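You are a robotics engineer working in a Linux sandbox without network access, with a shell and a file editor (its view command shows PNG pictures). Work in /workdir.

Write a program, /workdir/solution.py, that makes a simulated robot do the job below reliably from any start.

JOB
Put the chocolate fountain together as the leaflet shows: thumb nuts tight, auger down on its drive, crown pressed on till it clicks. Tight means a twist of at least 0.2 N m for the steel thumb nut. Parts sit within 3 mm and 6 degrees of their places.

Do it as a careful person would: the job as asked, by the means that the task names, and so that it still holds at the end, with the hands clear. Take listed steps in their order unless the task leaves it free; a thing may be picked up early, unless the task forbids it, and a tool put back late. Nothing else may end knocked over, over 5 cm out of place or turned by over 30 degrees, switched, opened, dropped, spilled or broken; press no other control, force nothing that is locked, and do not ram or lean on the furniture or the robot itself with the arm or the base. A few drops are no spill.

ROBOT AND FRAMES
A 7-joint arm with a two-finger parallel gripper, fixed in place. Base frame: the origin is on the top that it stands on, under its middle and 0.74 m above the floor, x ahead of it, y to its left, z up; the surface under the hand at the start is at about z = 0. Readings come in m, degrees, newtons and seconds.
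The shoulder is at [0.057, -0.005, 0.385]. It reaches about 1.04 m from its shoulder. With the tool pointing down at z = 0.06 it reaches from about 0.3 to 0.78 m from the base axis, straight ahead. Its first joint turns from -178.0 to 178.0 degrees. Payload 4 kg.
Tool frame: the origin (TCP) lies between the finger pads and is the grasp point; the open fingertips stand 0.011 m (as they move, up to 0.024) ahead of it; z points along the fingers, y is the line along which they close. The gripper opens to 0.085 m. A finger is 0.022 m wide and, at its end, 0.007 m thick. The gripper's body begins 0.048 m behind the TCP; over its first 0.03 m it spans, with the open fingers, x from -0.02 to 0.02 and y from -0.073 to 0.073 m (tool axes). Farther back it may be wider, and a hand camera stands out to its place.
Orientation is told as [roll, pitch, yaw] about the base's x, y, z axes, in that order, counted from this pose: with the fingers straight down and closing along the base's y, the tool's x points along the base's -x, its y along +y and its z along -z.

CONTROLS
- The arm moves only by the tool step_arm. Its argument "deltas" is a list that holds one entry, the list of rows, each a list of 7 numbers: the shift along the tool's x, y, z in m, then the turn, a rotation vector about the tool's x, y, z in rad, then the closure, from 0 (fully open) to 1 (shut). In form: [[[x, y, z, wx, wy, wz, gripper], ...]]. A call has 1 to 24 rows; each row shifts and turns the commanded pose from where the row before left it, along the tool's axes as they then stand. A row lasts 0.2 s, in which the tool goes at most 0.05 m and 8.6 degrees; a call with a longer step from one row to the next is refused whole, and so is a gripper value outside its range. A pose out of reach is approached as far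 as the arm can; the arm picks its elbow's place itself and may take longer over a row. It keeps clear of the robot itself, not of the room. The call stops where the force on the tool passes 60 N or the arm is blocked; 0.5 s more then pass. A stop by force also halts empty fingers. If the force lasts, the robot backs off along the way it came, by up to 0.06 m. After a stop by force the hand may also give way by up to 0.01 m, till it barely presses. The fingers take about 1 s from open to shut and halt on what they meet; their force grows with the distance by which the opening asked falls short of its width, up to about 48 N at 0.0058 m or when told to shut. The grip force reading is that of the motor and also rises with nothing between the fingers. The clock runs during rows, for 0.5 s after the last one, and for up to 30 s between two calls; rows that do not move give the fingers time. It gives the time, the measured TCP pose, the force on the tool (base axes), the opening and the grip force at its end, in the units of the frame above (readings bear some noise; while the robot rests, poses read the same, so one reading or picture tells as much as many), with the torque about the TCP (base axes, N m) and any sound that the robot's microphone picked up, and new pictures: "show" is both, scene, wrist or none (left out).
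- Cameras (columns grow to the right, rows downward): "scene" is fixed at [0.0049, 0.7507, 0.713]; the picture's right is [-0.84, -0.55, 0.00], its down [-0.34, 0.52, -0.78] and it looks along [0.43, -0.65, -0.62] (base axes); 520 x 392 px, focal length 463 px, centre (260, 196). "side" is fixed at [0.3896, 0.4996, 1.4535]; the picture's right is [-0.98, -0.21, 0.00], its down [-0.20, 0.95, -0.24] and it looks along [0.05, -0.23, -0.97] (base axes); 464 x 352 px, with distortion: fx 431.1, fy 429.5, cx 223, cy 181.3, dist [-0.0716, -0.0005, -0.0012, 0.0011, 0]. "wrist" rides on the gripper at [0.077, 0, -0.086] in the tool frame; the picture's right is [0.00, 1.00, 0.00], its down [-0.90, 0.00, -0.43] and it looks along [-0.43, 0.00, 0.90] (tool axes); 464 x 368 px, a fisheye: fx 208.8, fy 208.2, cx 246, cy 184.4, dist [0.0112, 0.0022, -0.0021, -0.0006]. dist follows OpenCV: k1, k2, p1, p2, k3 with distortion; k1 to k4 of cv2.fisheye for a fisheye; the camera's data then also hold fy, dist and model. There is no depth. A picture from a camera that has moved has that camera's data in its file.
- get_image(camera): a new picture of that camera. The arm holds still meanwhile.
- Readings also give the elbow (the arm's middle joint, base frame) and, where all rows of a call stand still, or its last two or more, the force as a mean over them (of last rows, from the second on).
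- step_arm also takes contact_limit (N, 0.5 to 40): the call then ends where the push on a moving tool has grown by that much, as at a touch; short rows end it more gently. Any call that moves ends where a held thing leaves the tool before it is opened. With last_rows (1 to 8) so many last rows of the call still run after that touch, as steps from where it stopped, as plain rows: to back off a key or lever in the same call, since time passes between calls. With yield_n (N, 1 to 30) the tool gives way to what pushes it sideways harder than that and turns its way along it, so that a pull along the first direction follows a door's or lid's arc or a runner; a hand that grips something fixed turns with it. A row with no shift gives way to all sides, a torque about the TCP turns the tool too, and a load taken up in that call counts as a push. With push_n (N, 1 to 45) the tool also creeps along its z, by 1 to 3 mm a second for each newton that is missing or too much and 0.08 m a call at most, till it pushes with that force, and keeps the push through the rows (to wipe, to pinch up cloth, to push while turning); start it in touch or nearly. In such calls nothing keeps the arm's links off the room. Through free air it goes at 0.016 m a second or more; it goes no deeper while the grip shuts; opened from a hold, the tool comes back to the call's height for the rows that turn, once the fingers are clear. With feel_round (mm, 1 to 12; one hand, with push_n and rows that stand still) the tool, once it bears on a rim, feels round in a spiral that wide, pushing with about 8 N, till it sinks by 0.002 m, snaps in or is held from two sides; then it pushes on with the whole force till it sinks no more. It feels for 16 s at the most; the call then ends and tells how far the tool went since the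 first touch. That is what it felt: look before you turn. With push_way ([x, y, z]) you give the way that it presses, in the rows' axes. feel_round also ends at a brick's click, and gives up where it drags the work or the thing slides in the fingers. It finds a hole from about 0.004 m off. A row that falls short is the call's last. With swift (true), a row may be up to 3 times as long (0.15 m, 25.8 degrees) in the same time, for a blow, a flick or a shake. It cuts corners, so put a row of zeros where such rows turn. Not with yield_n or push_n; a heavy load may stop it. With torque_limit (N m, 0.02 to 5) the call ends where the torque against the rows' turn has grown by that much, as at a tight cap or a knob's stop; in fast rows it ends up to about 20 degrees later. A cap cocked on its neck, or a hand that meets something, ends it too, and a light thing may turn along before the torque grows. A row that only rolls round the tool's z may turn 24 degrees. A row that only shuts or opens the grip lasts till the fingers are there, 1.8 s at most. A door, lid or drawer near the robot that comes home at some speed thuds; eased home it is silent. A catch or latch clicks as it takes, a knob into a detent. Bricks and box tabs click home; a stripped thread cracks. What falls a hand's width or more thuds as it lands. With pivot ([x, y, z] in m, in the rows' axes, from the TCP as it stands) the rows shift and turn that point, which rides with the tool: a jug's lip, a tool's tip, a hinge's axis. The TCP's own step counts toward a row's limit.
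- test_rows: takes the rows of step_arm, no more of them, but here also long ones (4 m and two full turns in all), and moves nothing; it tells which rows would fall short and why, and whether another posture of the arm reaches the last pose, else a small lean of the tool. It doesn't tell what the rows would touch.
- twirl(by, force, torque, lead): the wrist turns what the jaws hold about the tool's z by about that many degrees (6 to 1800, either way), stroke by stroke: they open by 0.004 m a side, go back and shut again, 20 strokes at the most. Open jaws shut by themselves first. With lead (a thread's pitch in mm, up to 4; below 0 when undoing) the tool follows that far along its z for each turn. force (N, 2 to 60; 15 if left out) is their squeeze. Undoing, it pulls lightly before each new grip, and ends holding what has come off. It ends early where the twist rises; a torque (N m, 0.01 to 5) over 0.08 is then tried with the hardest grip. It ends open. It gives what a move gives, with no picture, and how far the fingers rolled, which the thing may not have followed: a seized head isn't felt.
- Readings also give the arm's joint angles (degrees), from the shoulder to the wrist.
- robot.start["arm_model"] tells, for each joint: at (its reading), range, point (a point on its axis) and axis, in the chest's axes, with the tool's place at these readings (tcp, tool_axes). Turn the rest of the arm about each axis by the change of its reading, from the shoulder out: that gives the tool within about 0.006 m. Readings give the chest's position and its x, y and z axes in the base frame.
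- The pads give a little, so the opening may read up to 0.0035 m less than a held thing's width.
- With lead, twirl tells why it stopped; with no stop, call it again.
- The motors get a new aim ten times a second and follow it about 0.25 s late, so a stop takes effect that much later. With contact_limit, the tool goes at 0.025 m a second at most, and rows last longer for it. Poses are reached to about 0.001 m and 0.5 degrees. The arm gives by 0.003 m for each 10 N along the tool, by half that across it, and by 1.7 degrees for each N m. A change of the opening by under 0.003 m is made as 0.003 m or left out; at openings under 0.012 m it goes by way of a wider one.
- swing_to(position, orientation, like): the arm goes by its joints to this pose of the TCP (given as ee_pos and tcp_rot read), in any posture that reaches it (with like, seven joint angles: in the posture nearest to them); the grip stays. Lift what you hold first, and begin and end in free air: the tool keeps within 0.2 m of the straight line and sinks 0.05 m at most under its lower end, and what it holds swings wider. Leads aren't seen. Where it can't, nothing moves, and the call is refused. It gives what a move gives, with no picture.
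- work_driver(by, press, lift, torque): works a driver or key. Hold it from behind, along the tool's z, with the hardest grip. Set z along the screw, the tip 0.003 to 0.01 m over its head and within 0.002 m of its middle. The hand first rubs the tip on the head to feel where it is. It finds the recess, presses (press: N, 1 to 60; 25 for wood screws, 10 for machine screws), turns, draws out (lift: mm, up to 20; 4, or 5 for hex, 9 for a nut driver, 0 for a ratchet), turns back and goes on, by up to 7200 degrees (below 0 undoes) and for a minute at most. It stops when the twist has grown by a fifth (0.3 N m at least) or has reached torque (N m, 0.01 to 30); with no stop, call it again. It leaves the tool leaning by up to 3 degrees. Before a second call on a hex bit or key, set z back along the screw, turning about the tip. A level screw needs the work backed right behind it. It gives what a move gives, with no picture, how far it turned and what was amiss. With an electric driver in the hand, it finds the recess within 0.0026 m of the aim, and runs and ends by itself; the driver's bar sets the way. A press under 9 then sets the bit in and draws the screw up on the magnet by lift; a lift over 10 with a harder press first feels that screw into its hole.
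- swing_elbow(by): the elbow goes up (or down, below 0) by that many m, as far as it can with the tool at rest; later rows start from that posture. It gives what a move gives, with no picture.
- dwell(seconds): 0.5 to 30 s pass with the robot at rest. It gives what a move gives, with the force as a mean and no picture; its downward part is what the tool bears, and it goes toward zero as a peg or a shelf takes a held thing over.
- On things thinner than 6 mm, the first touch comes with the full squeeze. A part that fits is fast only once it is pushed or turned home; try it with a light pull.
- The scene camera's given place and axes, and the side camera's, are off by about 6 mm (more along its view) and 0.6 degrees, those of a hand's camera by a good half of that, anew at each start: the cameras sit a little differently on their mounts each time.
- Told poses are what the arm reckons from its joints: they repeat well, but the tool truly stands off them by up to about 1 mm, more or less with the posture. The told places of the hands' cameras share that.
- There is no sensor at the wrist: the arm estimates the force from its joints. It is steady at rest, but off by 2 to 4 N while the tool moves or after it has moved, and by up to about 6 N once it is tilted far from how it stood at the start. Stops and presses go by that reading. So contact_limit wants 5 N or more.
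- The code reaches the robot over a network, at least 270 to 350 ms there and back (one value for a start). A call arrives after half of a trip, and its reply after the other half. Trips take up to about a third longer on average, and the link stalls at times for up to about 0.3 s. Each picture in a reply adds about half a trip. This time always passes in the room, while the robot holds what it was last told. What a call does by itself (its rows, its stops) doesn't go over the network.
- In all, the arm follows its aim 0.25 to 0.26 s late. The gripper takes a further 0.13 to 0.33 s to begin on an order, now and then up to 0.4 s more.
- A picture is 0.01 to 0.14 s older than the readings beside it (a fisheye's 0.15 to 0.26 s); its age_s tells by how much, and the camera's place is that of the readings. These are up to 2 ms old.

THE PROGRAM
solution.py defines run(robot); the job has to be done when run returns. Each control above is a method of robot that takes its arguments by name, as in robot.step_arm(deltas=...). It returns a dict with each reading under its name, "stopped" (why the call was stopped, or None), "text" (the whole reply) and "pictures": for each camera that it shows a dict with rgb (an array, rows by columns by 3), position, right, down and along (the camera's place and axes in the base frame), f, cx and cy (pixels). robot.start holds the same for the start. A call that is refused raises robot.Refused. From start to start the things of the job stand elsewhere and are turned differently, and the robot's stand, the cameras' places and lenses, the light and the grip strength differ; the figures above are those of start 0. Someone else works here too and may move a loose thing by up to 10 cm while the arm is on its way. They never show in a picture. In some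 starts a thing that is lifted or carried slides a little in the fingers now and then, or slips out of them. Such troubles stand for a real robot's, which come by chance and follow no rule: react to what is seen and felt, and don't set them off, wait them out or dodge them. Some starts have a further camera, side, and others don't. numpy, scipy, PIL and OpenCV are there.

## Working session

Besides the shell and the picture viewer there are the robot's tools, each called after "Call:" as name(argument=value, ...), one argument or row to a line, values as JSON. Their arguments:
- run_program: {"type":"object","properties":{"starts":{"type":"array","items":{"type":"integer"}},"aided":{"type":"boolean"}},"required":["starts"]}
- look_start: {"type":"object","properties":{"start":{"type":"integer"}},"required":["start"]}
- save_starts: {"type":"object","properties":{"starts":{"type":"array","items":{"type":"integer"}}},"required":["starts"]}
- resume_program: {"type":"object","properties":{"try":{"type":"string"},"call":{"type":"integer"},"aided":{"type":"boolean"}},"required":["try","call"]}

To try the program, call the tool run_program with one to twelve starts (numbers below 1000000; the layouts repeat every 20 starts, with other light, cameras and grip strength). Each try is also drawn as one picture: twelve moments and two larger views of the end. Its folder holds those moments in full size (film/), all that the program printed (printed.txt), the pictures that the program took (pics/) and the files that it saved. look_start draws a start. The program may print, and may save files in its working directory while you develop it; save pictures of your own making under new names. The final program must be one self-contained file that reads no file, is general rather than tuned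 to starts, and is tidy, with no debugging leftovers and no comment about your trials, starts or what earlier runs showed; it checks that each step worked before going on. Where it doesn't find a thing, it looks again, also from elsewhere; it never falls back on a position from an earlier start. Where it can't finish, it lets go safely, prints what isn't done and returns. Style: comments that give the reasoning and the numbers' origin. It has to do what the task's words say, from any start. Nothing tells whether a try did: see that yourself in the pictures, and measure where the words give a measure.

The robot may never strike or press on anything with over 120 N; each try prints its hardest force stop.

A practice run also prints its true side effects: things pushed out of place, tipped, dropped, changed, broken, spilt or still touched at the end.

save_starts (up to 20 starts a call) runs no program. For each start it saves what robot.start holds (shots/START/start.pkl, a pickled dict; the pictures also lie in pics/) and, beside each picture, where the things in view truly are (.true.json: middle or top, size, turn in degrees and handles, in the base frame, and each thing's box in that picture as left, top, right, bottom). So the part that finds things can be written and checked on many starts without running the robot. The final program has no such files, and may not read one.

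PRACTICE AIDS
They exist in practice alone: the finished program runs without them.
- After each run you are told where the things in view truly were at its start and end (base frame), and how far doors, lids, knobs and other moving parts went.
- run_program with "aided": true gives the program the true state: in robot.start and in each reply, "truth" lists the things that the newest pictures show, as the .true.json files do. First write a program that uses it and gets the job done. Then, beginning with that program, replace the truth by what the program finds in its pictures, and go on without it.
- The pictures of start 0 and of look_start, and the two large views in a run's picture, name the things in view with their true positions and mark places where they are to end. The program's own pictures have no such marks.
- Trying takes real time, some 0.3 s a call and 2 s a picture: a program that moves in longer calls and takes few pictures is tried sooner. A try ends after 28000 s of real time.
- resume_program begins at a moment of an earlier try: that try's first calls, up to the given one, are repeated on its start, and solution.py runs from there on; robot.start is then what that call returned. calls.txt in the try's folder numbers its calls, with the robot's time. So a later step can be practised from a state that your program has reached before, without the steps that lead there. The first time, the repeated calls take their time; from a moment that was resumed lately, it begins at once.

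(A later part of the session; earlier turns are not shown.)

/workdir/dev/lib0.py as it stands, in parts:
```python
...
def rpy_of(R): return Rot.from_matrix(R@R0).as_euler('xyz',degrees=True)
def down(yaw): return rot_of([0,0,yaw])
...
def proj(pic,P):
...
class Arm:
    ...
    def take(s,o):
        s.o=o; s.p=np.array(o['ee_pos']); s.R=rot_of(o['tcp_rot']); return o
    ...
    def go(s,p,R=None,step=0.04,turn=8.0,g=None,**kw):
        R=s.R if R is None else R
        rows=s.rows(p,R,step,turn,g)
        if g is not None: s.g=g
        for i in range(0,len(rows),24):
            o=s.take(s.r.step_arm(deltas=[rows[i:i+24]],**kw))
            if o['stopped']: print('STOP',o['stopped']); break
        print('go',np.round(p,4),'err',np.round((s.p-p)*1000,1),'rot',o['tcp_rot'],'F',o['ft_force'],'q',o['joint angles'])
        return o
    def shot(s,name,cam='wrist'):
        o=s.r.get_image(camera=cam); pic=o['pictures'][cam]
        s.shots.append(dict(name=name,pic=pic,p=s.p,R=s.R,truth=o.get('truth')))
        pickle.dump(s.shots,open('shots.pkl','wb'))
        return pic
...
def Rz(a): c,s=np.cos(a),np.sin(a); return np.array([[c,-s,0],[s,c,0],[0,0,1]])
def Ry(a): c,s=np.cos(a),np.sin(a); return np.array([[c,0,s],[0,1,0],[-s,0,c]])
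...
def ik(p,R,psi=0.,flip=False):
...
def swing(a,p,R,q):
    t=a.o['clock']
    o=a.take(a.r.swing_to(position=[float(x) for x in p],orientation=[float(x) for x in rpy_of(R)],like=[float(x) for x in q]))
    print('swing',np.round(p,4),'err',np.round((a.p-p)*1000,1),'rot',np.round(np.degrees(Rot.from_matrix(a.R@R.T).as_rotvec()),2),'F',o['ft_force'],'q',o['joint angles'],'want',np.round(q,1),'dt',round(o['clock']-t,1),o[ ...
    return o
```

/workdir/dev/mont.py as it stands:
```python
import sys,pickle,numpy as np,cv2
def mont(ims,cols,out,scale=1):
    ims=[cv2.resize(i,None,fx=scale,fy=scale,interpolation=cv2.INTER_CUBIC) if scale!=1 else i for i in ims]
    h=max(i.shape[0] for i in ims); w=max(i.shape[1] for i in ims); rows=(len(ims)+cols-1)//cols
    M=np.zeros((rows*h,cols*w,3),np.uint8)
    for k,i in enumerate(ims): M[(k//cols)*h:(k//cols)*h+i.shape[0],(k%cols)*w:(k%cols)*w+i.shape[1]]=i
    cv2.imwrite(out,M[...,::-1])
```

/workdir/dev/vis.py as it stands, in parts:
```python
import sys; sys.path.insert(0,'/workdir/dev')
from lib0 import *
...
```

View /workdir/v/a.png

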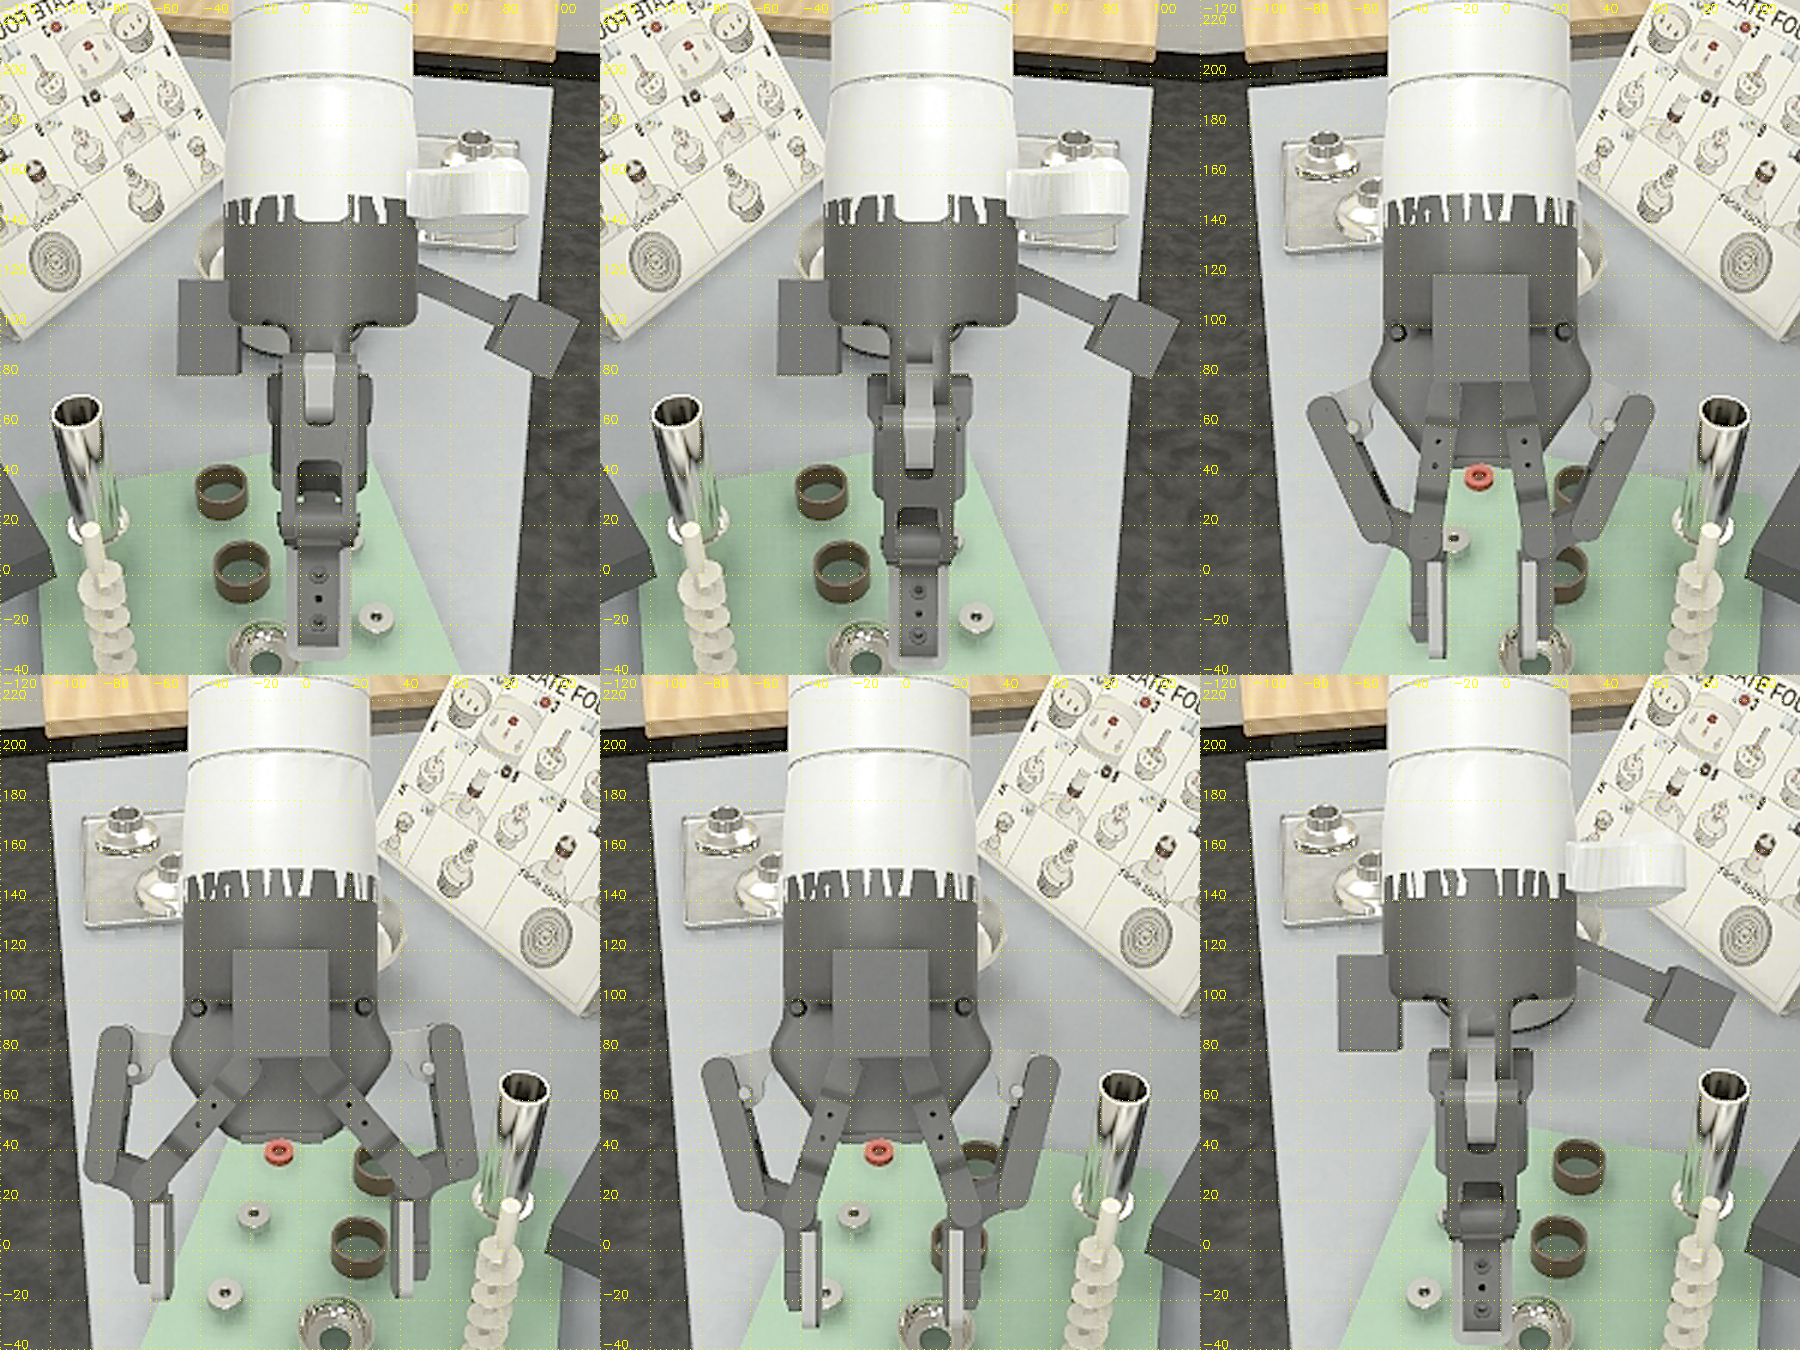

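```bash
cd /workdir; cat >> dev/lib0.py <<'E'
import time
def lean(az,b):
    """tool pose whose camera side (+x) faces azimuth az; b>0 leans the hand toward the camera side"""
    return down(az+180)@Ry(np.radians(-b))
def tip(o): return 0.024-0.0573+np.sqrt(0.0573**2-(o/2-0.006)**2)
def clo(o): return float(np.clip(1-o/0.085,0,1))
def best_q(a,p,R):
    c=[]
    for psi in (0,15,-15):
      for fl in (False,True):
        q=ik(p,R,psi,fl)
        if q is None: continue
        m=np.min(np.array([175,126,175,145,175,117,175])-np.abs(q))
        c.append((min(m,30)*3-abs(psi)-np.abs(q-a.o['joint angles']).max()*0.2,tuple(q)))
    return np.array(max(c)[1])
def sw(a,p,R): return swing(a,np.array(p,float),R,best_q(a,p,R))
def brief(o): return ' | '.join(l for l in o['text'].split('\n') if not l.startswith(('chest','elbow')))
def grip(a,o,n=1):
    a.g=clo(o); r=a.take(a.r.step_arm(deltas=[[[0,0,0,0,0,0,a.g]]*n])); print('grip',o,brief(r)); return r
def fine(a,p,R,n=2):
    a.go(p,R)
    for i in range(n):
        if np.linalg.norm(a.p-p)<0.00025: break
        a.go(p,R)
def T(a,name,cam='scene'):
    o=a.r.get_image(camera=cam); 
    a.shots.append(dict(name=name,pic=o['pictures'][cam],p=a.p,R=a.R,truth=o.get('truth'))); pickle.dump(a.shots,open('shots.pkl','wb'))
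    for t in o['truth']:
        if name in t['name']: print('TRUTH',t)
E
cat > dev/e3.py <<'E'
def run(robot):
    a=Arm(robot); t0=time.time()
    B=np.array([0.485,-0.026,0]); S=np.array([0.368,0.204,0]); Z=np.array([0,0,1.])
    R=lean(120,0)
    sw(a,S+0.15*Z,R); grip(a,0.045)
    fine(a,S+0.046*Z,R); a.shot('seal0')
    for o in (0.027,0.0245,0.022): grip(a,o,2)
    a.go(S+0.15*Z,R); a.shot('seal1'); 
    sw(a,B+0.15*Z,R)
    fine(a,B+0.118*Z,R); a.shot('seal2')
    o=a.go(B+0.08*Z,R,step=0.004,contact_limit=6); print(brief(o)); a.shot('seal3')
    o=a.take(robot.step_arm(deltas=[[[0,0,0,0,0,0,a.g]]*3],push_n=12,feel_round=3)); print(brief(o)); a.shot('seal4')
    grip(a,0.04); a.go(B+0.15*Z,R); a.shot('seal5'); T(a,'seal','wrist')
    print('real',time.time()-t0)
    C=np.array([0.168,0.185,0]); R=lean(18,15)
    a.go(B+0.3*Z); grip(a,0.06)
    sw(a,C+0.3*Z,R); P=C+0.172*Z-0.008*R[:,2]
    fine(a,P,R); a.shot('col0'); grip(a,0.0,2); a.shot('col1')
    a.go(P+0.13*Z,R); a.shot('col2'); T(a,'column')
    R2=lean(37,15); P2=B+0.172*Z-0.008*R2[:,2]
    sw(a,P2+0.13*Z,R2); fine(a,P2+0.08*Z,R2); a.shot('col3'); T(a,'column')
    o=a.go(P2+0.045*Z,R2,step=0.004,contact_limit=6); print(brief(o)); a.shot('col4'); T(a,'column')
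    print('real',time.time()-t0)
E
cat dev/lib0.py dev/e3.py > solution.py
```

```text
(no output)
```

Call:
run_program(
  starts=[0],
  aided=true,
)

```text
start 0: the program ran to its end; ended at 78 s after 44 calls; force stops 0; side effects: cf column is still touched; picture: runs/005_start0/film.png
truly, at the start (base frame, m): chocolate fountain base middle [0.485, -0.026, 0.047], turned 127.0 degrees; shaft seal middle [0.368, 0.204, 0.024], turned 108.0 degrees; fountain column middle [0.168, 0.185, 0.105], turned 108.0 degrees; fountain auger middle [0.129, 0.304, 0.104], turned 108.0 degrees; large fountain tier middle [0.731, -0.268, 0.025], turned 133.0 degrees; spacer sleeve middle [0.282, 0.178, 0.032], turned 108.0 degrees; middle fountain tier middle [0.727, -0.112, 0.025], turned 133.0 degrees; spacer sleeve middle [0.254, 0.261, 0.032], turned 108.0 degrees; small fountain tier middle [0.856, -0.172, 0.025], turned 133.0 degrees; fountain crown middle [0.226, 0.345, 0.034], turned 108.0 degrees; steel thumb nut middle [0.342, 0.28, 0.028], turned 108.0 degrees; steel thumb nut middle [0.317, 0.356, 0.028], turned 108.0 degrees; fountain tray middle [0.746, -0.185, 0.006], turned 133.0 degrees
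truly, at the end (base frame, m): chocolate fountain base middle [0.485, -0.026, 0.047], turned 127.0 degrees; shaft seal middle [0.324, 0.237, 0.024], turned 112.0 degrees; fountain column middle [0.486, -0.026, 0.157], turned 127.0 degrees; fountain auger middle [0.129, 0.304, 0.104], turned 108.0 degrees; large fountain tier middle [0.731, -0.268, 0.025], turned 133.0 degrees; spacer sleeve middle [0.282, 0.178, 0.032], turned 108.0 degrees; middle fountain tier middle [0.727, -0.112, 0.025], turned 133.0 degrees; spacer sleeve middle [0.254, 0.261, 0.032], turned 108.0 degrees; small fountain tier middle [0.856, -0.172, 0.025], turned 133.0 degrees; fountain crown middle [0.226, 0.345, 0.034], turned 108.0 degrees; steel thumb nut middle [0.342, 0.28, 0.028], turned 108.0 degrees; steel thumb nut middle [0.317, 0.356, 0.028], turned 108.0 degrees; fountain leaflet middle [0.361, -0.331, 0.133], turned 152.0 degrees; fountain tray middle [0.746, -0.185, 0.006], turned 133.0 degrees; fountain parts board middle [0.244, 0.258, 0.01], turned 108.0 degrees
] q [46.6, 23.4, -2.2, 135.3, -11.8, 34.9, -20.5]
go [0.17   0.1856 0.1797] err [0.4 0.6 0.5] rot [0.0, -14.8, -162.2] F [-0.3, -0.2, -2.4] q [46.6, 23.2, -2.1, 135.3, -11.7, 34.9, -20.5]
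go [0.17   0.1856 0.1797] err [-0.8 -0.2  0.3] rot [0.1, -14.9, -161.7] F [0.0, 0.0, -1.7] q [46.7, 23.2, -2.3, 135.4, -11.6, 34.8, -20.3]
grip 0.0 clock: 64.4 | ee_pos: [0.1699, 0.1847, 0.1799] | tcp_rot: [0.2, -15.1, -161.7] | ft_force: [1.5, 1.4, -2.5] | mean force: [1.16, 1.21, -2.02] | ft_torque: [-0.04, 0.42, 0.09] | finger_gap: 0.0381 | gripper_force: 47.7 | joint angles: [46.6, 23.4, -2.2, 135.2, -11.5, 35.2, -20.2] | joints allow a turn about the tool's z of: [240.0, -310.0]
go [0.17   0.1856 0.3097] err [ 0.4 -0.6 -0.2] rot [-0.5, -15.1, -162.1] F [-0.9, 0.7, -4.5] q [46.1, 4.6, -1.5, 123.9, -8.5, 64.6, -25.3]
TRUTH {'name': 'fountain column', 'centre': [0.169, 0.186, 0.234], 'size': [0.132, 0.046, 0.17], 'yaw': 108.0, 'tilt': 1, 'foot_top_z': [0.149, 0.32]}
swing [ 0.4867 -0.0248  0.3097] err [ 0.1 -0.2 -0.4] rot [-0.06  0.08 -0.2 ] F [-0.6, -1.6, -3.3] q [2.9, 30.1, 0.5, 86.5, 8.5, 76.2, 31.5] want [ 2.7 30.   0.  86.6  8.6 76.  31.2] dt 4.6 None
go [ 0.4867 -0.0248  0.2597] err [0.  0.2 0.3] rot [-0.1, -14.8, -142.6] F [1.3, -0.2, -2.9] q [2.7, 33.3, 0.3, 91.1, 8.7, 68.2, 30.8]
go [ 0.4867 -0.0248  0.2597] err [0.1 0.2 0.1] rot [-0.2, -15.3, -143.1] F [1.5, 0.5, -3.1] q [2.9, 33.6, 0.5, 90.6, 8.7, 68.8, 30.3]
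TRUTH {'name': 'fountain column', 'centre': [0.486, -0.025, 0.185], 'size': [0.132, 0.046, 0.17], 'yaw': 127.0, 'tilt': 0, 'foot_top_z': [0.1, 0.27]}
STOP stopped in row 9: the force on the tool changed by as much as was asked; the commanded pose now lies on the row's line, as far along as the tool got
go [ 0.4867 -0.0248  0.2247] err [-0.4 -0.6  7. ] rot [0.3, -14.9, -143.2] F [0.3, -1.2, -4.3] q [3.0, 35.5, 0.6, 93.2, 9.1, 63.8, 29.4]
clock: 76.9 | ee_pos: [0.4863, -0.0254, 0.2317] | tcp_rot: [0.3, -14.9, -143.2] | ft_force: [0.3, -1.2, -4.3] | ft_torque: [0.27, 0.17, -0.05] | finger_gap: 0.0381 | gripper_force: 47.9 | joint angles: [3.0, 35.5, 0.6, 93.2, 9.1, 63.8, 29.4] | joints allow a turn about the tool's z of: [270.0, -200.0] | stopped in row 9: the force on the tool changed by as much as was asked; the commanded pose now lies on the row's line, as far along as the tool got
TRUTH {'name': 'fountain column', 'centre': [0.486, -0.026, 0.157], 'size': [0.132, 0.046, 0.17], 'yaw': 127.0, 'tilt': 0, 'foot_top_z': [0.072, 0.242]}
real 78.9124276638031
```

```bash
cd /workdir; cat > dev/last.sh <<'E'
ls -d /workdir/runs/* | tail -1
E
cut -c1-420 $(sh dev/last.sh)/printed.txt | grep -v '^go' | sed 's/joint angles.*\]//'; cat > dev/show.py <<'E'
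import sys; sys.path.insert(0,'/workdir/dev')
from vis import *
import glob
d=sorted(glob.glob('/workdir/runs/*'))[-1]
S=pickle.load(open(d+'/shots.pkl','rb'))
names=sys.argv[1].split(',') if len(sys.argv)>1 and sys.argv[1]!='all' else None
ims=[]
for s in S:
    if names and s['name'] not in names: continue
    im=s['pic']['rgb']
    if s['pic'].get('model')=='fisheye': im=im[110:330,126:366]
    else:
        u,v=proj(s['pic'],s['p']).astype(int); u=np.clip(u,80,im.shape[1]-80); v=np.clip(v,73,im.shape[0]-73); im=im[v-73:v+73,u-80:u+80]
    im=cv2.resize(im,(480,440),interpolation=cv2.INTER_CUBIC); cv2.putText(im,s['name'],(4,16),0,0.6,(255,255,0),2); ims.append(im)
mont(ims,4,'/workdir/v/a.png')
E
python3 dev/show.py seal0,seal1,seal2,seal4,seal5,col1,col3,col4
```

```text
swing [0.368 0.204 0.15 ] err [-0.3  0.2 -0.3] rot [-0.17 -0.1  -0.2 ] F [1.5, 1.3, -0.6] q [33.6, 32.6, 0.0, 120.5, 0.5, 26.9, 85.9] want [ 33.5  32.6   0.  120.4  -0.   27.   86.5] dt 3.8 None
grip 0.045 clock: 5.5 | ee_pos: [0.3676, 0.2041, 0.1496] | tcp_rot: [0.0, -0.2, -60.1] | ft_force: [1.5, 1.2, -0.6] | mean force: [1.5, 1.29, -0.55] | ft_torque: [-0.1, 0.38, 0.02] | finger_gap: 0.0451 | gripper_force: 0.0 | 
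grip 0.027 clock: 11.2 | ee_pos: [0.368, 0.2035, 0.0461] | tcp_rot: [0.0, -0.3, -59.6] | ft_force: [1.0, 1.1, -1.6] | mean force: [0.93, 1.04, -1.61] | ft_torque: [-0.05, 0.21, -0.03] | finger_gap: 0.0273 | gripper_force: 0.1 | 
grip 0.0245 clock: 12.4 | ee_pos: [0.368, 0.2035, 0.0461] | tcp_rot: [0.0, -0.3, -59.6] | ft_force: [0.9, 1.0, -1.6] | mean force: [0.94, 1.02, -1.61] | ft_torque: [-0.04, 0.2, -0.03] | finger_gap: 0.0244 | gripper_force: 0.1 | 
grip 0.022 clock: 13.6 | ee_pos: [0.368, 0.2035, 0.0461] | tcp_rot: [0.0, -0.3, -59.6] | ft_force: [1.0, 1.1, -1.6] | mean force: [0.95, 1.03, -1.59] | ft_torque: [-0.05, 0.21, -0.03] | finger_gap: 0.0211 | gripper_force: 0.1 | 
swing [ 0.485 -0.026  0.15 ] err [-0.1  0.1 -0.1] rot [ 0.05 -0.09 -0.  ] F [0.8, 1.3, -0.7] q [-4.5, 36.9, -1.1, 109.7, 1.1, 33.4, 122.7] want [ -3.5  36.8  -0.  109.7   0.   33.5 123.5] dt 3.1 None
STOP stopped in row 10: the force on the tool changed by as much as was asked; the commanded pose now lies on the row's line, as far along as the tool got
clock: 24.6 | ee_pos: [0.4853, -0.0265, 0.084] | tcp_rot: [0.0, 0.4, -60.0] | ft_force: [1.8, 1.4, -0.5] | ft_torque: [-0.1, 0.32, 0.02] | finger_gap: 0.0211 | gripper_force: 0.1 |  | stopped in row 10: the force on the tool changed by as much as was asked; the commanded pose now lies on the row's lin
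clock: 42.4 | ee_pos: [0.4863, -0.0228, 0.0839] | tcp_rot: [-0.1, 0.2, -61.0] | ft_force: [-4.0, 3.3, 8.1] | mean force: [0.24, 0.35, 6.84] | ft_torque: [-0.15, -0.01, -0.02] | finger_gap: 0.0216 | gripper_force: 1.1 | 
grip 0.04 clock: 44.9 | ee_pos: [0.4864, -0.0229, 0.0838] | tcp_rot: [-0.1, 0.2, -61.1] | ft_force: [0.0, 0.9, -1.6] | mean force: [0.01, 0.83, -1.41] | ft_torque: [-0.21, 0.05, -0.06] | finger_gap: 0.0405 | gripper_force: 0.0 | 
TRUTH {'name': 'shaft seal', 'centre': [0.324, 0.237, 0.024], 'size': [0.026, 0.026, 0.008], 'yaw': 112.0, 'tilt': 0, 'foot_top_z': [0.02, 0.028]}
real 44.67690944671631
grip 0.06 clock: 50.1 | ee_pos: [0.4856, -0.0256, 0.2991] | tcp_rot: [0.1, 0.0, -58.9] | ft_force: [1.4, -1.1, 0.1] | mean force: [1.43, -1.12, 0.16] | ft_torque: [0.16, 0.25, -0.03] | finger_gap: 0.0605 | gripper_force: 0.0 | 
swing [0.168 0.185 0.3  ] err [ 0.3  0.3 -0.1] rot [-0.   0.   0.2] F [1.2, 0.8, -1.5] q [44.3, 5.7, -4.6, 124.9, -8.0, 62.5, -26.2] want [ 48.7   5.5  -0.  125.1  -8.6  62.6 -25.9] dt 8.4 None
grip 0.0 clock: 64.4 | ee_pos: [0.1699, 0.1847, 0.1799] | tcp_rot: [0.2, -15.1, -161.7] | ft_force: [1.5, 1.4, -2.5] | mean force: [1.16, 1.21, -2.02] | ft_torque: [-0.04, 0.42, 0.09] | finger_gap: 0.0381 | gripper_force: 47.7 | 
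TRUTH {'name': 'fountain column', 'centre': [0.169, 0.186, 0.234], 'size': [0.132, 0.046, 0.17], 'yaw': 108.0, 'tilt': 1, 'foot_top_z': [0.149, 0.32]}
swing [ 0.4867 -0.0248  0.3097] err [ 0.1 -0.2 -0.4] rot [-0.06  0.08 -0.2 ] F [-0.6, -1.6, -3.3] q [2.9, 30.1, 0.5, 86.5, 8.5, 76.2, 31.5] want [ 2.7 30.   0.  86.6  8.6 76.  31.2] dt 4.6 None
TRUTH {'name': 'fountain column', 'centre': [0.486, -0.025, 0.185], 'size': [0.132, 0.046, 0.17], 'yaw': 127.0, 'tilt': 0, 'foot_top_z': [0.1, 0.27]}
STOP stopped in row 9: the force on the tool changed by as much as was asked; the commanded pose now lies on the row's line, as far along as the tool got
clock: 76.9 | ee_pos: [0.4863, -0.0254, 0.2317] | tcp_rot: [0.3, -14.9, -143.2] | ft_force: [0.3, -1.2, -4.3] | ft_torque: [0.27, 0.17, -0.05] | finger_gap: 0.0381 | gripper_force: 47.9 |  | stopped in row 9: the force on the tool changed by as much as was asked; the commanded pose now lies on the row's l
TRUTH {'name': 'fountain column', 'centre': [0.486, -0.026, 0.157], 'size': [0.132, 0.046, 0.17], 'yaw': 127.0, 'tilt': 0, 'foot_top_z': [0.072, 0.242]}
real 78.9124276638031
```

View /workdir/v/a.png

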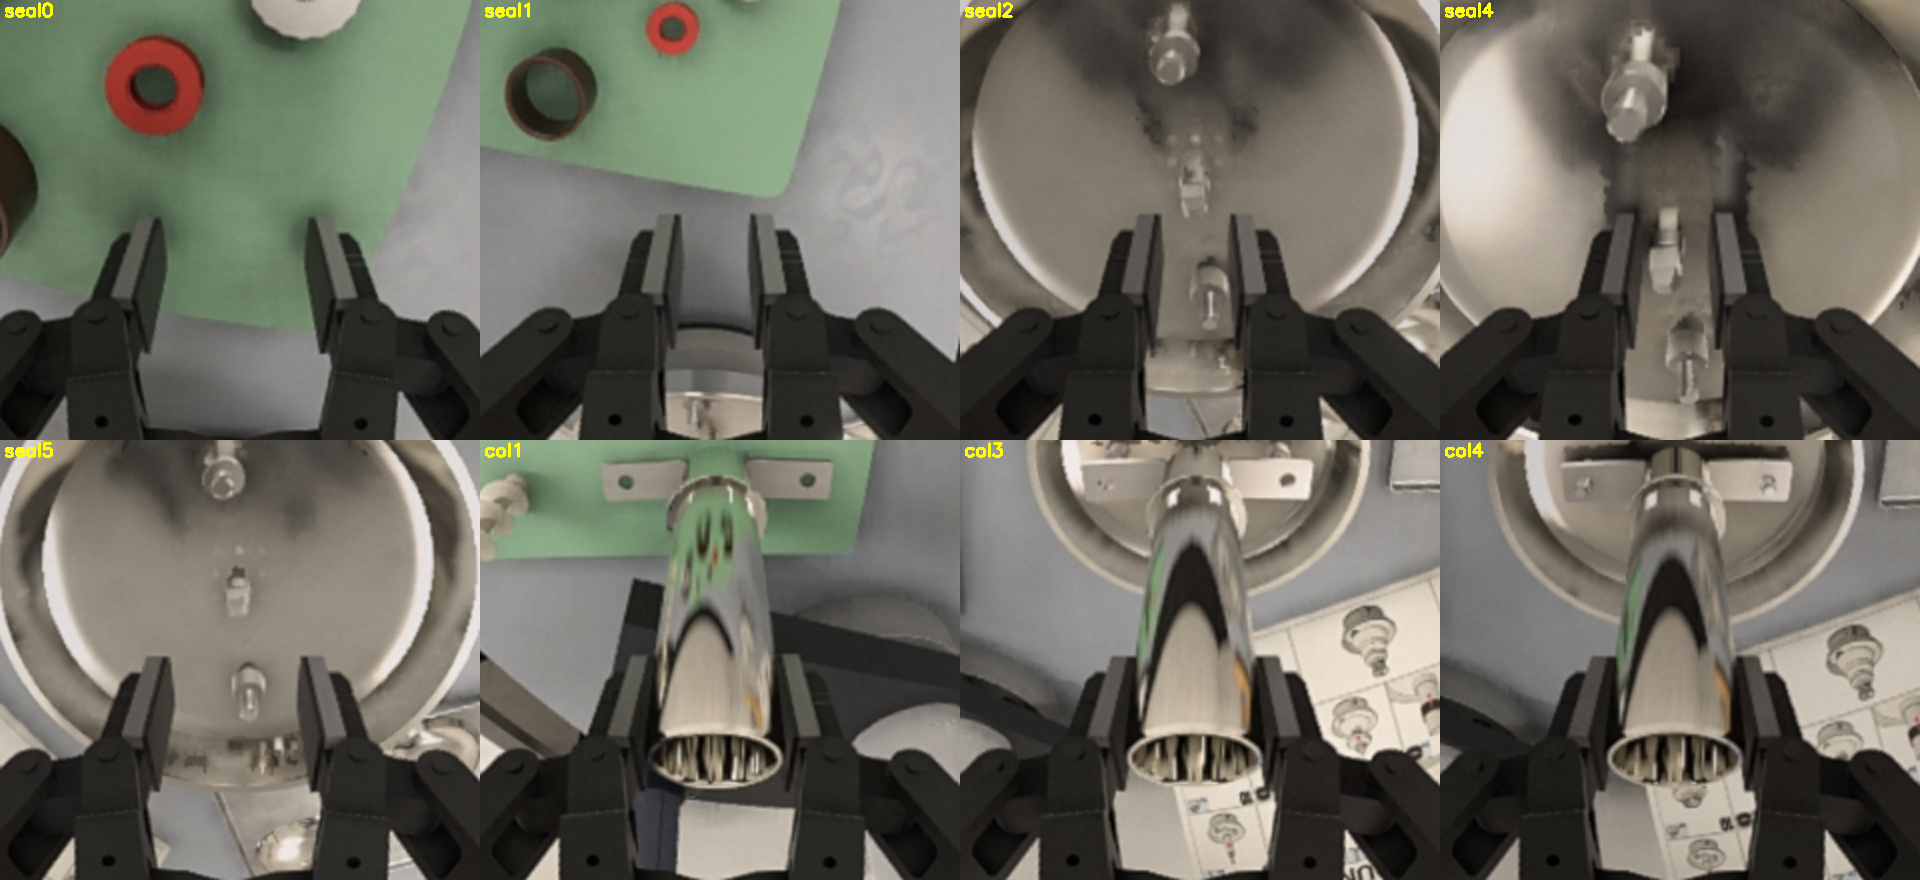

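```bash
cd /workdir; tail -3 runs/005_start0/calls.txt; sed -i "s/print('go',/VERB and print('go',/; s/^R0=/VERB=False\nR0=/" dev/lib0.py; cat >> dev/lib0.py <<'E'
Z=np.array([0,0,1.])
def brief(o):
    t=[l for l in o['text'].split('\n') if not l.startswith(('chest','elbow','joint','clock','ee_pos','tcp_rot','ft_','finger','gripper','mean'))]
    return f"t{o['clock']} p{o['ee_pos']} r{o['tcp_rot']} F{o['ft_force']} M{o['ft_torque']} gap{o['finger_gap']} gf{o['gripper_force']} {' | '.join(t)[:200]}"
def grip(a,o,n=1):
    a.g=clo(o); r=a.take(a.r.step_arm(deltas=[[[0,0,0,0,0,0,a.g]]*n])); print('grip',o,brief(r)); return r
def swing(a,p,R,q):
    return a.take(a.r.swing_to(position=[float(x) for x in p],orientation=[float(x) for x in rpy_of(R)],like=[float(x) for x in q]))
def path_rows(p,R,poses,g):
    out=[]
    for p2,R2 in poses:
        out.append([float(x) for x in (*(R.T@(p2-p)),*Rot.from_matrix(R.T@R2).as_rotvec(),g)]); p,R=p2,R2
    return out
def where(a,name,cam='scene'):
    o=a.r.get_image(camera=cam)
    return [t for t in o['truth'] if name in t['name']]
E
cat > dev/e4.py <<'E'
def run(robot):
    a=Arm(robot); a.g=1
    B=np.array([0.4853,-0.026,0]); 
    grip(a,0.06); a.go(a.p+0.08*Z)
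    N=np.array([0.342,0.28,0]); R=lean(60,20)
    off=lambda R:-0.004*Z-0.018*R[:,2]
    sw(a,N+0.3*Z,R); grip(a,0.045); a.go(N+0.1*Z+off(R),R)
    print(where(a,'nut','wrist'))
    fine(a,N+0.035*Z+off(R),R); a.shot('n0'); grip(a,0.0,2); a.shot('n1')
    a.go(N+0.3*Z,R)
    az=127; S=B+0.052*np.array([np.cos(np.radians(az)),np.sin(np.radians(az)),0]); R=lean(az+45,20)
    sw(a,S+0.3*Z+0.05*np.array([R[0,0],R[1,0],0]),R); a.go(S+0.16*Z+off(R),R); fine(a,S+0.113*Z+off(R),R); a.shot('n2')
    o=a.go(S+0.09*Z+off(R),R,step=0.002,contact_limit=6); print('touch',brief(o),a.p-off(R)); a.shot('n3'); T(a,'nut'); T(a,'nut','wrist')
    z=(a.p-off(R))[2]
    for k in range(4):
        poses=[(S+(z-0.00025*i/11)*Z+off(lean(az+45-90*i/11,20)),lean(az+45-90*i/11,20)) for i in range(1,12)]
        o=a.take(robot.step_arm(deltas=[path_rows(a.p,a.R,poses,1.0)],torque_limit=0.3)); print('turn',brief(o)); a.shot('t%d'%k)
        z-=0.00025
        grip(a,0.036)
        poses=[(S+z*Z+off(lean(az-45+90*i/11,20)),lean(az-45+90*i/11,20)) for i in range(1,12)]
        o=a.take(robot.step_arm(deltas=[path_rows(a.p,a.R,poses,a.g)])); print('back',brief(o)); T(a,'nut','wrist')
        grip(a,0.0)
E
cat dev/lib0.py dev/e4.py > solution.py
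```

```text
42 76.9 s step_arm
43 77.2 s get_image
44 77.6 s get_image
```

Call:
resume_program(
  try="005_start0",
  call=44,
  aided=true,
)

```text
start 0: the program ran to its end; ended at 152 s after 47 calls; force stops 0; side effects: cf nut0 is still touched; picture: runs/006_start0/film.png
truly, at the start (base frame, m): chocolate fountain base middle [0.485, -0.026, 0.047], turned 127.0 degrees; shaft seal middle [0.368, 0.204, 0.024], turned 108.0 degrees; fountain column middle [0.168, 0.185, 0.105], turned 108.0 degrees; fountain auger middle [0.129, 0.304, 0.104], turned 108.0 degrees; large fountain tier middle [0.731, -0.268, 0.025], turned 133.0 degrees; spacer sleeve middle [0.282, 0.178, 0.032], turned 108.0 degrees; middle fountain tier middle [0.727, -0.112, 0.025], turned 133.0 degrees; spacer sleeve middle [0.254, 0.261, 0.032], turned 108.0 degrees; small fountain tier middle [0.856, -0.172, 0.025], turned 133.0 degrees; fountain crown middle [0.226, 0.345, 0.034], turned 108.0 degrees; steel thumb nut middle [0.342, 0.28, 0.028], turned 108.0 degrees; steel thumb nut middle [0.317, 0.356, 0.028], turned 108.0 degrees; fountain tray middle [0.746, -0.185, 0.006], turned 133.0 degrees
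truly, at the end (base frame, m): chocolate fountain base middle [0.485, -0.026, 0.047], turned 127.0 degrees; shaft seal middle [0.324, 0.237, 0.024], turned 112.0 degrees; fountain column middle [0.486, -0.026, 0.157], turned 127.0 degrees; fountain auger middle [0.129, 0.304, 0.104], turned 108.0 degrees; large fountain tier middle [0.731, -0.268, 0.025], turned 133.0 degrees; spacer sleeve middle [0.282, 0.178, 0.032], turned 108.0 degrees; middle fountain tier middle [0.727, -0.112, 0.025], turned 133.0 degrees; spacer sleeve middle [0.254, 0.261, 0.032], turned 108.0 degrees; small fountain tier middle [0.856, -0.172, 0.025], turned 133.0 degrees; fountain crown middle [0.226, 0.345, 0.034], turned 108.0 degrees; steel thumb nut middle [0.454, 0.016, 0.09], turned -137.0 degrees; steel thumb nut middle [0.317, 0.356, 0.028], turned 108.0 degrees; fountain parts board middle [0.244, 0.258, 0.01], turned 108.0 degrees; fountain leaflet middle [0.361, -0.331, 0.133], turned 152.0 degrees; fountain tray middle [0.746, -0.185, 0.006], turned 133.0 degrees
yaw': 108.0, 'tilt': 0, 'foot_top_z': [0.02, 0.035]}
grip 0.0 t122.2 p[0.4482, 0.0165, 0.1146] r[0.2, -19.7, -8.2] F[0.0, 3.5, 0.4] M[-0.05, 0.07, -0.02] gap0.0268 gf47.9 
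turn t125.2 p[0.4548, 0.0217, 0.1143] r[-0.2, -20.0, -98.1] F[-1.1, -0.4, 0.5] M[0.16, 0.12, -0.08] gap0.0268 gf47.9 
grip 0.036 t127.0 p[0.4554, 0.021, 0.113] r[0.2, -20.4, -98.3] F[1.2, -0.7, -3.1] M[-0.13, 0.36, -0.15] gap0.0367 gf0.0 
back t129.9 p[0.4477, 0.0163, 0.1141] r[0.2, -19.8, -7.7] F[0.7, -0.6, 0.2] M[0.11, 0.22, -0.06] gap0.0367 gf0.1 
TRUTH {'name': 'steel thumb nut', 'centre': [0.454, 0.016, 0.091], 'size': [0.027, 0.027, 0.015], 'yaw': 42.0, 'tilt': 0, 'foot_top_z': [0.083, 0.098]}
TRUTH {'name': 'steel thumb nut', 'centre': [0.317, 0.356, 0.028], 'size': [0.027, 0.027, 0.015], 'yaw': 108.0, 'tilt': 0, 'foot_top_z': [0.02, 0.035]}
grip 0.0 t131.9 p[0.448, 0.0163, 0.1143] r[0.3, -19.8, -7.9] F[1.2, 0.9, 0.5] M[0.03, 0.27, -0.07] gap0.0268 gf47.5 
turn t134.9 p[0.4551, 0.022, 0.114] r[0.0, -19.9, -98.1] F[-0.8, 2.2, -0.7] M[-0.26, 0.12, -0.05] gap0.0268 gf47.7 
grip 0.036 t136.5 p[0.4548, 0.0205, 0.1127] r[0.0, -19.9, -98.1] F[-1.7, 2.1, -2.6] M[-0.28, -0.12, 0.03] gap0.0367 gf0.0 
back t139.5 p[0.4478, 0.0166, 0.1135] r[0.0, -20.0, -8.1] F[1.9, 1.0, 0.8] M[0.0, 0.22, -0.09] gap0.0367 gf0.1 
TRUTH {'name': 'steel thumb nut', 'centre': [0.454, 0.016, 0.09], 'size': [0.027, 0.027, 0.015], 'yaw': -48.0, 'tilt': 0, 'foot_top_z': [0.083, 0.098]}
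TRUTH {'name': 'steel thumb nut', 'centre': [0.317, 0.356, 0.028], 'size': [0.027, 0.027, 0.015], 'yaw': 108.0, 'tilt': 0, 'foot_top_z': [0.02, 0.035]}
grip 0.0 t141.7 p[0.4478, 0.0166, 0.1136] r[-0.1, -20.1, -8.0] F[1.9, 1.1, 0.9] M[-0.03, 0.28, -0.12] gap0.0268 gf47.9 
turn t145.4 p[0.4551, 0.0219, 0.1137] r[-0.1, -19.9, -97.7] F[-0.6, 0.9, -1.9] M[0.18, -0.06, -0.04] gap0.0268 gf47.8 
grip 0.036 t147.2 p[0.4555, 0.021, 0.1139] r[0.0, -19.9, -97.9] F[-0.7, -1.1, -1.8] M[0.05, -0.11, 0.04] gap0.0363 gf0.1 
back t150.2 p[0.4482, 0.0173, 0.1129] r[-0.1, -19.8, -7.8] F[1.3, 0.4, -0.6] M[0.01, 0.29, -0.09] gap0.0367 gf0.0 
TRUTH {'name': 'steel thumb nut', 'centre': [0.454, 0.016, 0.09], 'size': [0.027, 0.027, 0.015], 'yaw': -137.0, 'tilt': 0, 'foot_top_z': [0.083, 0.098]}
TRUTH {'name': 'steel thumb nut', 'centre': [0.317, 0.356, 0.028], 'size': [0.027, 0.027, 0.015], 'yaw': 108.0, 'tilt': 0, 'foot_top_z': [0.02, 0.035]}
grip 0.0 t152.2 p[0.4471, 0.0166, 0.113] r[0.0, -19.8, -8.0] F[0.4, 1.1, -2.0] M[0.04, 0.12, -0.08] gap0.0268 gf47.7
```

```bash
cd /workdir; python3 dev/show.py n0,n1,n2,n3,t0,t1,t2,t3; grep -v "0.317" $(sh dev/last.sh)/printed.txt | cut -c1-300 | head -20
```

```text
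grip 0.06 t79.3 p[0.4865, -0.0252, 0.2322] r[0.4, -14.8, -143.3] F[0.5, -1.5, -2.3] M[0.3, 0.14, -0.07] gap0.0605 gf0.0 
grip 0.045 t85.0 p[0.342, 0.2799, 0.2997] r[-0.1, -20.2, -120.1] F[0.6, -2.5, -1.3] M[0.33, 0.23, -0.14] gap0.0451 gf0.0 
grip 0.0 t92.6 p[0.3455, 0.2852, 0.0477] r[-0.1, -20.2, -119.6] F[-0.6, -1.1, -1.4] M[0.18, 0.12, 0.13] gap0.0268 gf48.5 
STOP stopped in row 8: the force on the tool changed by as much as was asked; the commanded pose now lies on the row's line, as far along as the tool got
touch t111.1 p[0.4484, 0.0163, 0.1138] r[0.4, -20.2, -8.1] F[-2.9, 0.7, -0.7] M[-0.12, -0.33, 0.0] gap0.0268 gf47.6 stopped in row 8: the force on the tool changed by as much as was asked; the commanded pose now lies on the row's line, as far along as the tool got [0.45449645 0.0154432  0.10088553]
TRUTH {'name': 'steel thumb nut', 'centre': [0.455, 0.016, 0.094], 'size': [0.027, 0.027, 0.015], 'yaw': -140.0, 'tilt': 1, 'foot_top_z': [0.086, 0.101]}
TRUTH {'name': 'steel thumb nut', 'centre': [0.455, 0.016, 0.094], 'size': [0.027, 0.027, 0.015], 'yaw': -140.0, 'tilt': 1, 'foot_top_z': [0.086, 0.101]}
turn t115.3 p[0.4547, 0.0219, 0.1139] r[0.0, -20.4, -98.1] F[0.9, -1.3, -2.8] M[0.04, 0.19, -0.12] gap0.0268 gf48.5 
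grip 0.036 t117.1 p[0.4547, 0.0221, 0.1142] r[0.0, -20.4, -97.9] F[0.9, -1.4, -2.2] M[0.05, 0.2, -0.12] gap0.0356 gf0.0 
back t120.2 p[0.4481, 0.0157, 0.1142] r[0.1, -19.7, -8.2] F[0.6, 0.5, -0.2] M[-0.06, 0.17, -0.03] gap0.0356 gf0.0 
TRUTH {'name': 'steel thumb nut', 'centre': [0.454, 0.016, 0.091], 'size': [0.027, 0.027, 0.015], 'yaw': 132.0, 'tilt': 0, 'foot_top_z': [0.083, 0.098]}
grip 0.0 t122.2 p[0.4482, 0.0165, 0.1146] r[0.2, -19.7, -8.2] F[0.0, 3.5, 0.4] M[-0.05, 0.07, -0.02] gap0.0268 gf47.9 
turn t125.2 p[0.4548, 0.0217, 0.1143] r[-0.2, -20.0, -98.1] F[-1.1, -0.4, 0.5] M[0.16, 0.12, -0.08] gap0.0268 gf47.9 
grip 0.036 t127.0 p[0.4554, 0.021, 0.113] r[0.2, -20.4, -98.3] F[1.2, -0.7, -3.1] M[-0.13, 0.36, -0.15] gap0.0367 gf0.0 
back t129.9 p[0.4477, 0.0163, 0.1141] r[0.2, -19.8, -7.7] F[0.7, -0.6, 0.2] M[0.11, 0.22, -0.06] gap0.0367 gf0.1 
TRUTH {'name': 'steel thumb nut', 'centre': [0.454, 0.016, 0.091], 'size': [0.027, 0.027, 0.015], 'yaw': 42.0, 'tilt': 0, 'foot_top_z': [0.083, 0.098]}
grip 0.0 t131.9 p[0.448, 0.0163, 0.1143] r[0.3, -19.8, -7.9] F[1.2, 0.9, 0.5] M[0.03, 0.27, -0.07] gap0.0268 gf47.5 
turn t134.9 p[0.4551, 0.022, 0.114] r[0.0, -19.9, -98.1] F[-0.8, 2.2, -0.7] M[-0.26, 0.12, -0.05] gap0.0268 gf47.7 
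grip 0.036 t136.5 p[0.4548, 0.0205, 0.1127] r[0.0, -19.9, -98.1] F[-1.7, 2.1, -2.6] M[-0.28, -0.12, 0.03] gap0.0367 gf0.0 
back t139.5 p[0.4478, 0.0166, 0.1135] r[0.0, -20.0, -8.1] F[1.9, 1.0, 0.8] M[0.0, 0.22, -0.09] gap0.0367 gf0.1 
```

View /workdir/v/a.png

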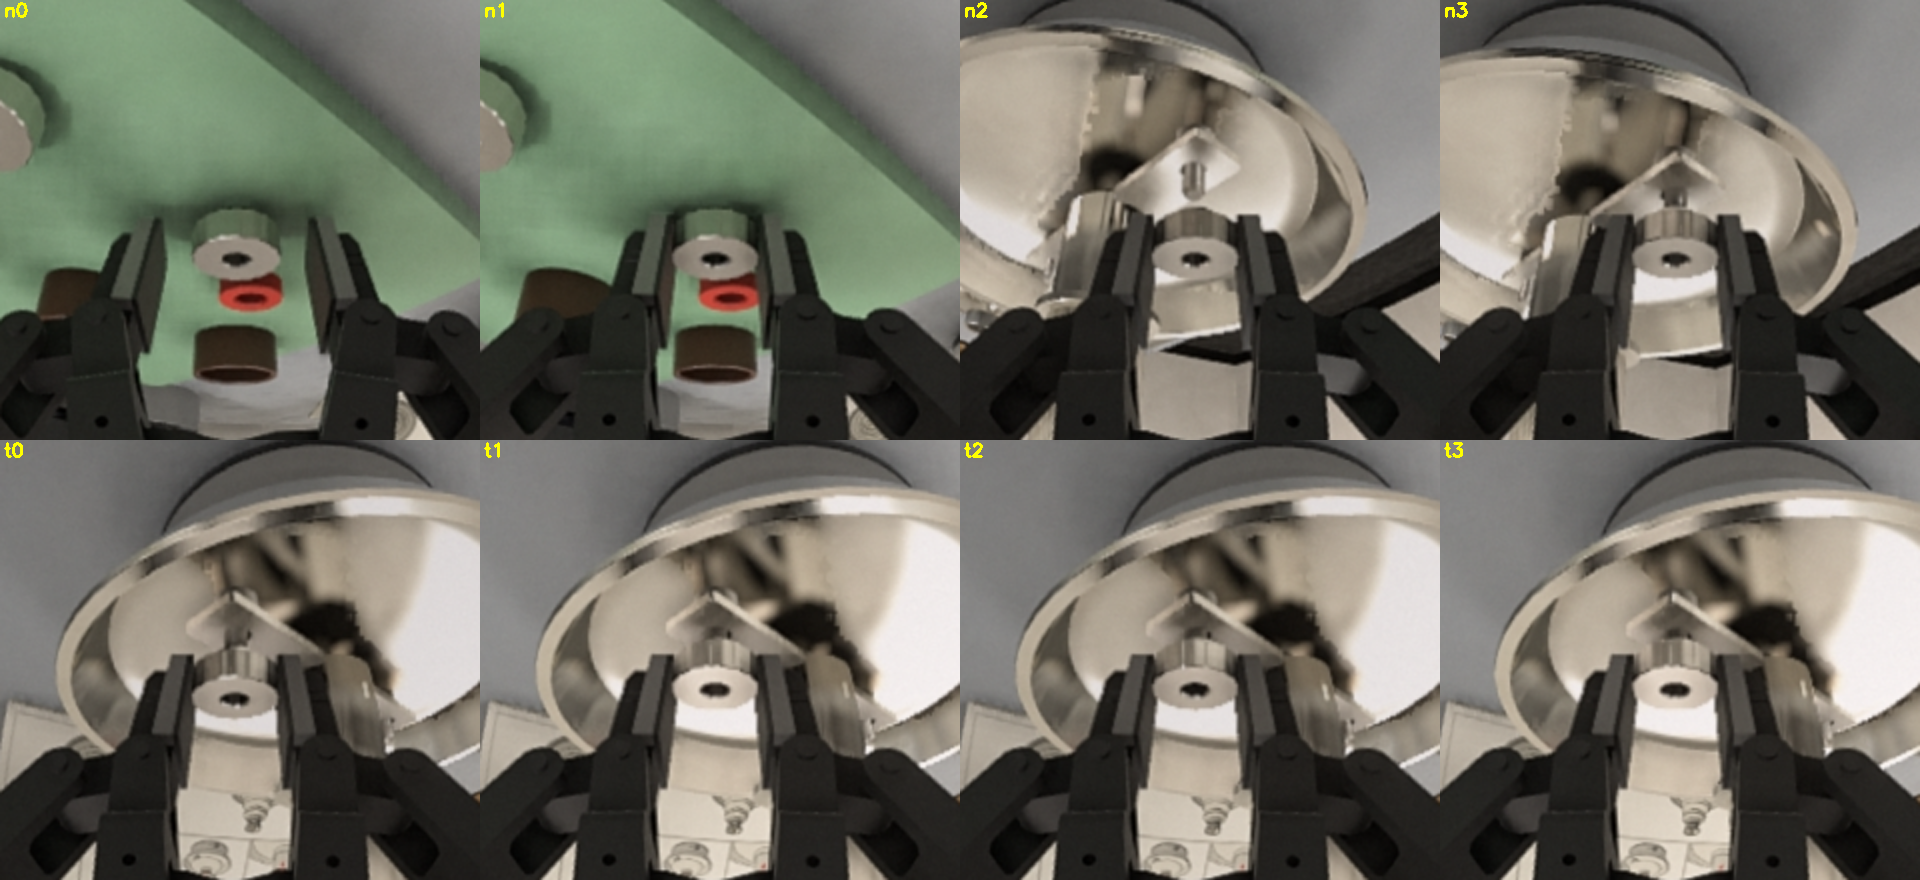

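```bash
cd /workdir; tail -2 runs/006_start0/calls.txt; cat > dev/e5.py <<'E'
def run(robot):
    a=Arm(robot); a.g=1
    B=np.array([0.4853,-0.026,0]); 
    off=lambda R:-0.004*Z-0.018*R[:,2]
    az=127; S=B+0.052*np.array([np.cos(np.radians(az)),np.sin(np.radians(az)),0])
    z=0.0975; go=clo(0.034)
    grip(a,0.034); R=lean(az+45,20); fine(a,S+z*Z+off(R),R); p=S+z*Z+off(R)
    for k in range(44):
        def arc(a0,a1,n,z0,z1): return [(S+(z0+(z1-z0)*i/n)*Z+off(lean(a0+(a1-a0)*i/n,20)),lean(a0+(a1-a0)*i/n,20)) for i in range(1,n+1)]
        A=arc(az+45,az-45,11,z,z-0.00025)
        rows=[[0,0,0,0,0,0,1.0]]+path_rows(p,R,A,1.0)
        o=a.take(robot.step_arm(deltas=[rows],torque_limit=0.35)); print(k,brief(o))
        if o['stopped']: break
        z-=0.00025
        p,R=A[-1]; A=arc(az-45,az+45,6,z,z)
        o=a.take(robot.step_arm(deltas=[[[0,0,0,0,0,0,go]]+path_rows(p,R,A,go)],swift=True)); p,R=A[-1]
        if k%4==0:
            print('  back',brief(o))
            t=[t for t in where(a,'nut','wrist') if t['centre'][2]>0.05][0]; print('   ',t['centre'],t['yaw'],t['foot_top_z'])
    a.shot('e')
    for i in range(6):
        R2=Rz(np.radians(-1.5))@a.R; c=a.p-off(a.R); 
        o=a.go(c+off(R2),R2,g=1.0); print('more',brief(o))
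        t=[t for t in where(a,'nut','wrist') if t['centre'][2]>0.05][0]; print('   ',t['centre'],t['yaw'],t['foot_top_z'])
E
cat dev/lib0.py dev/e5.py > solution.py
```

```text
90 150.5 s get_image
91 152.2 s step_arm
```

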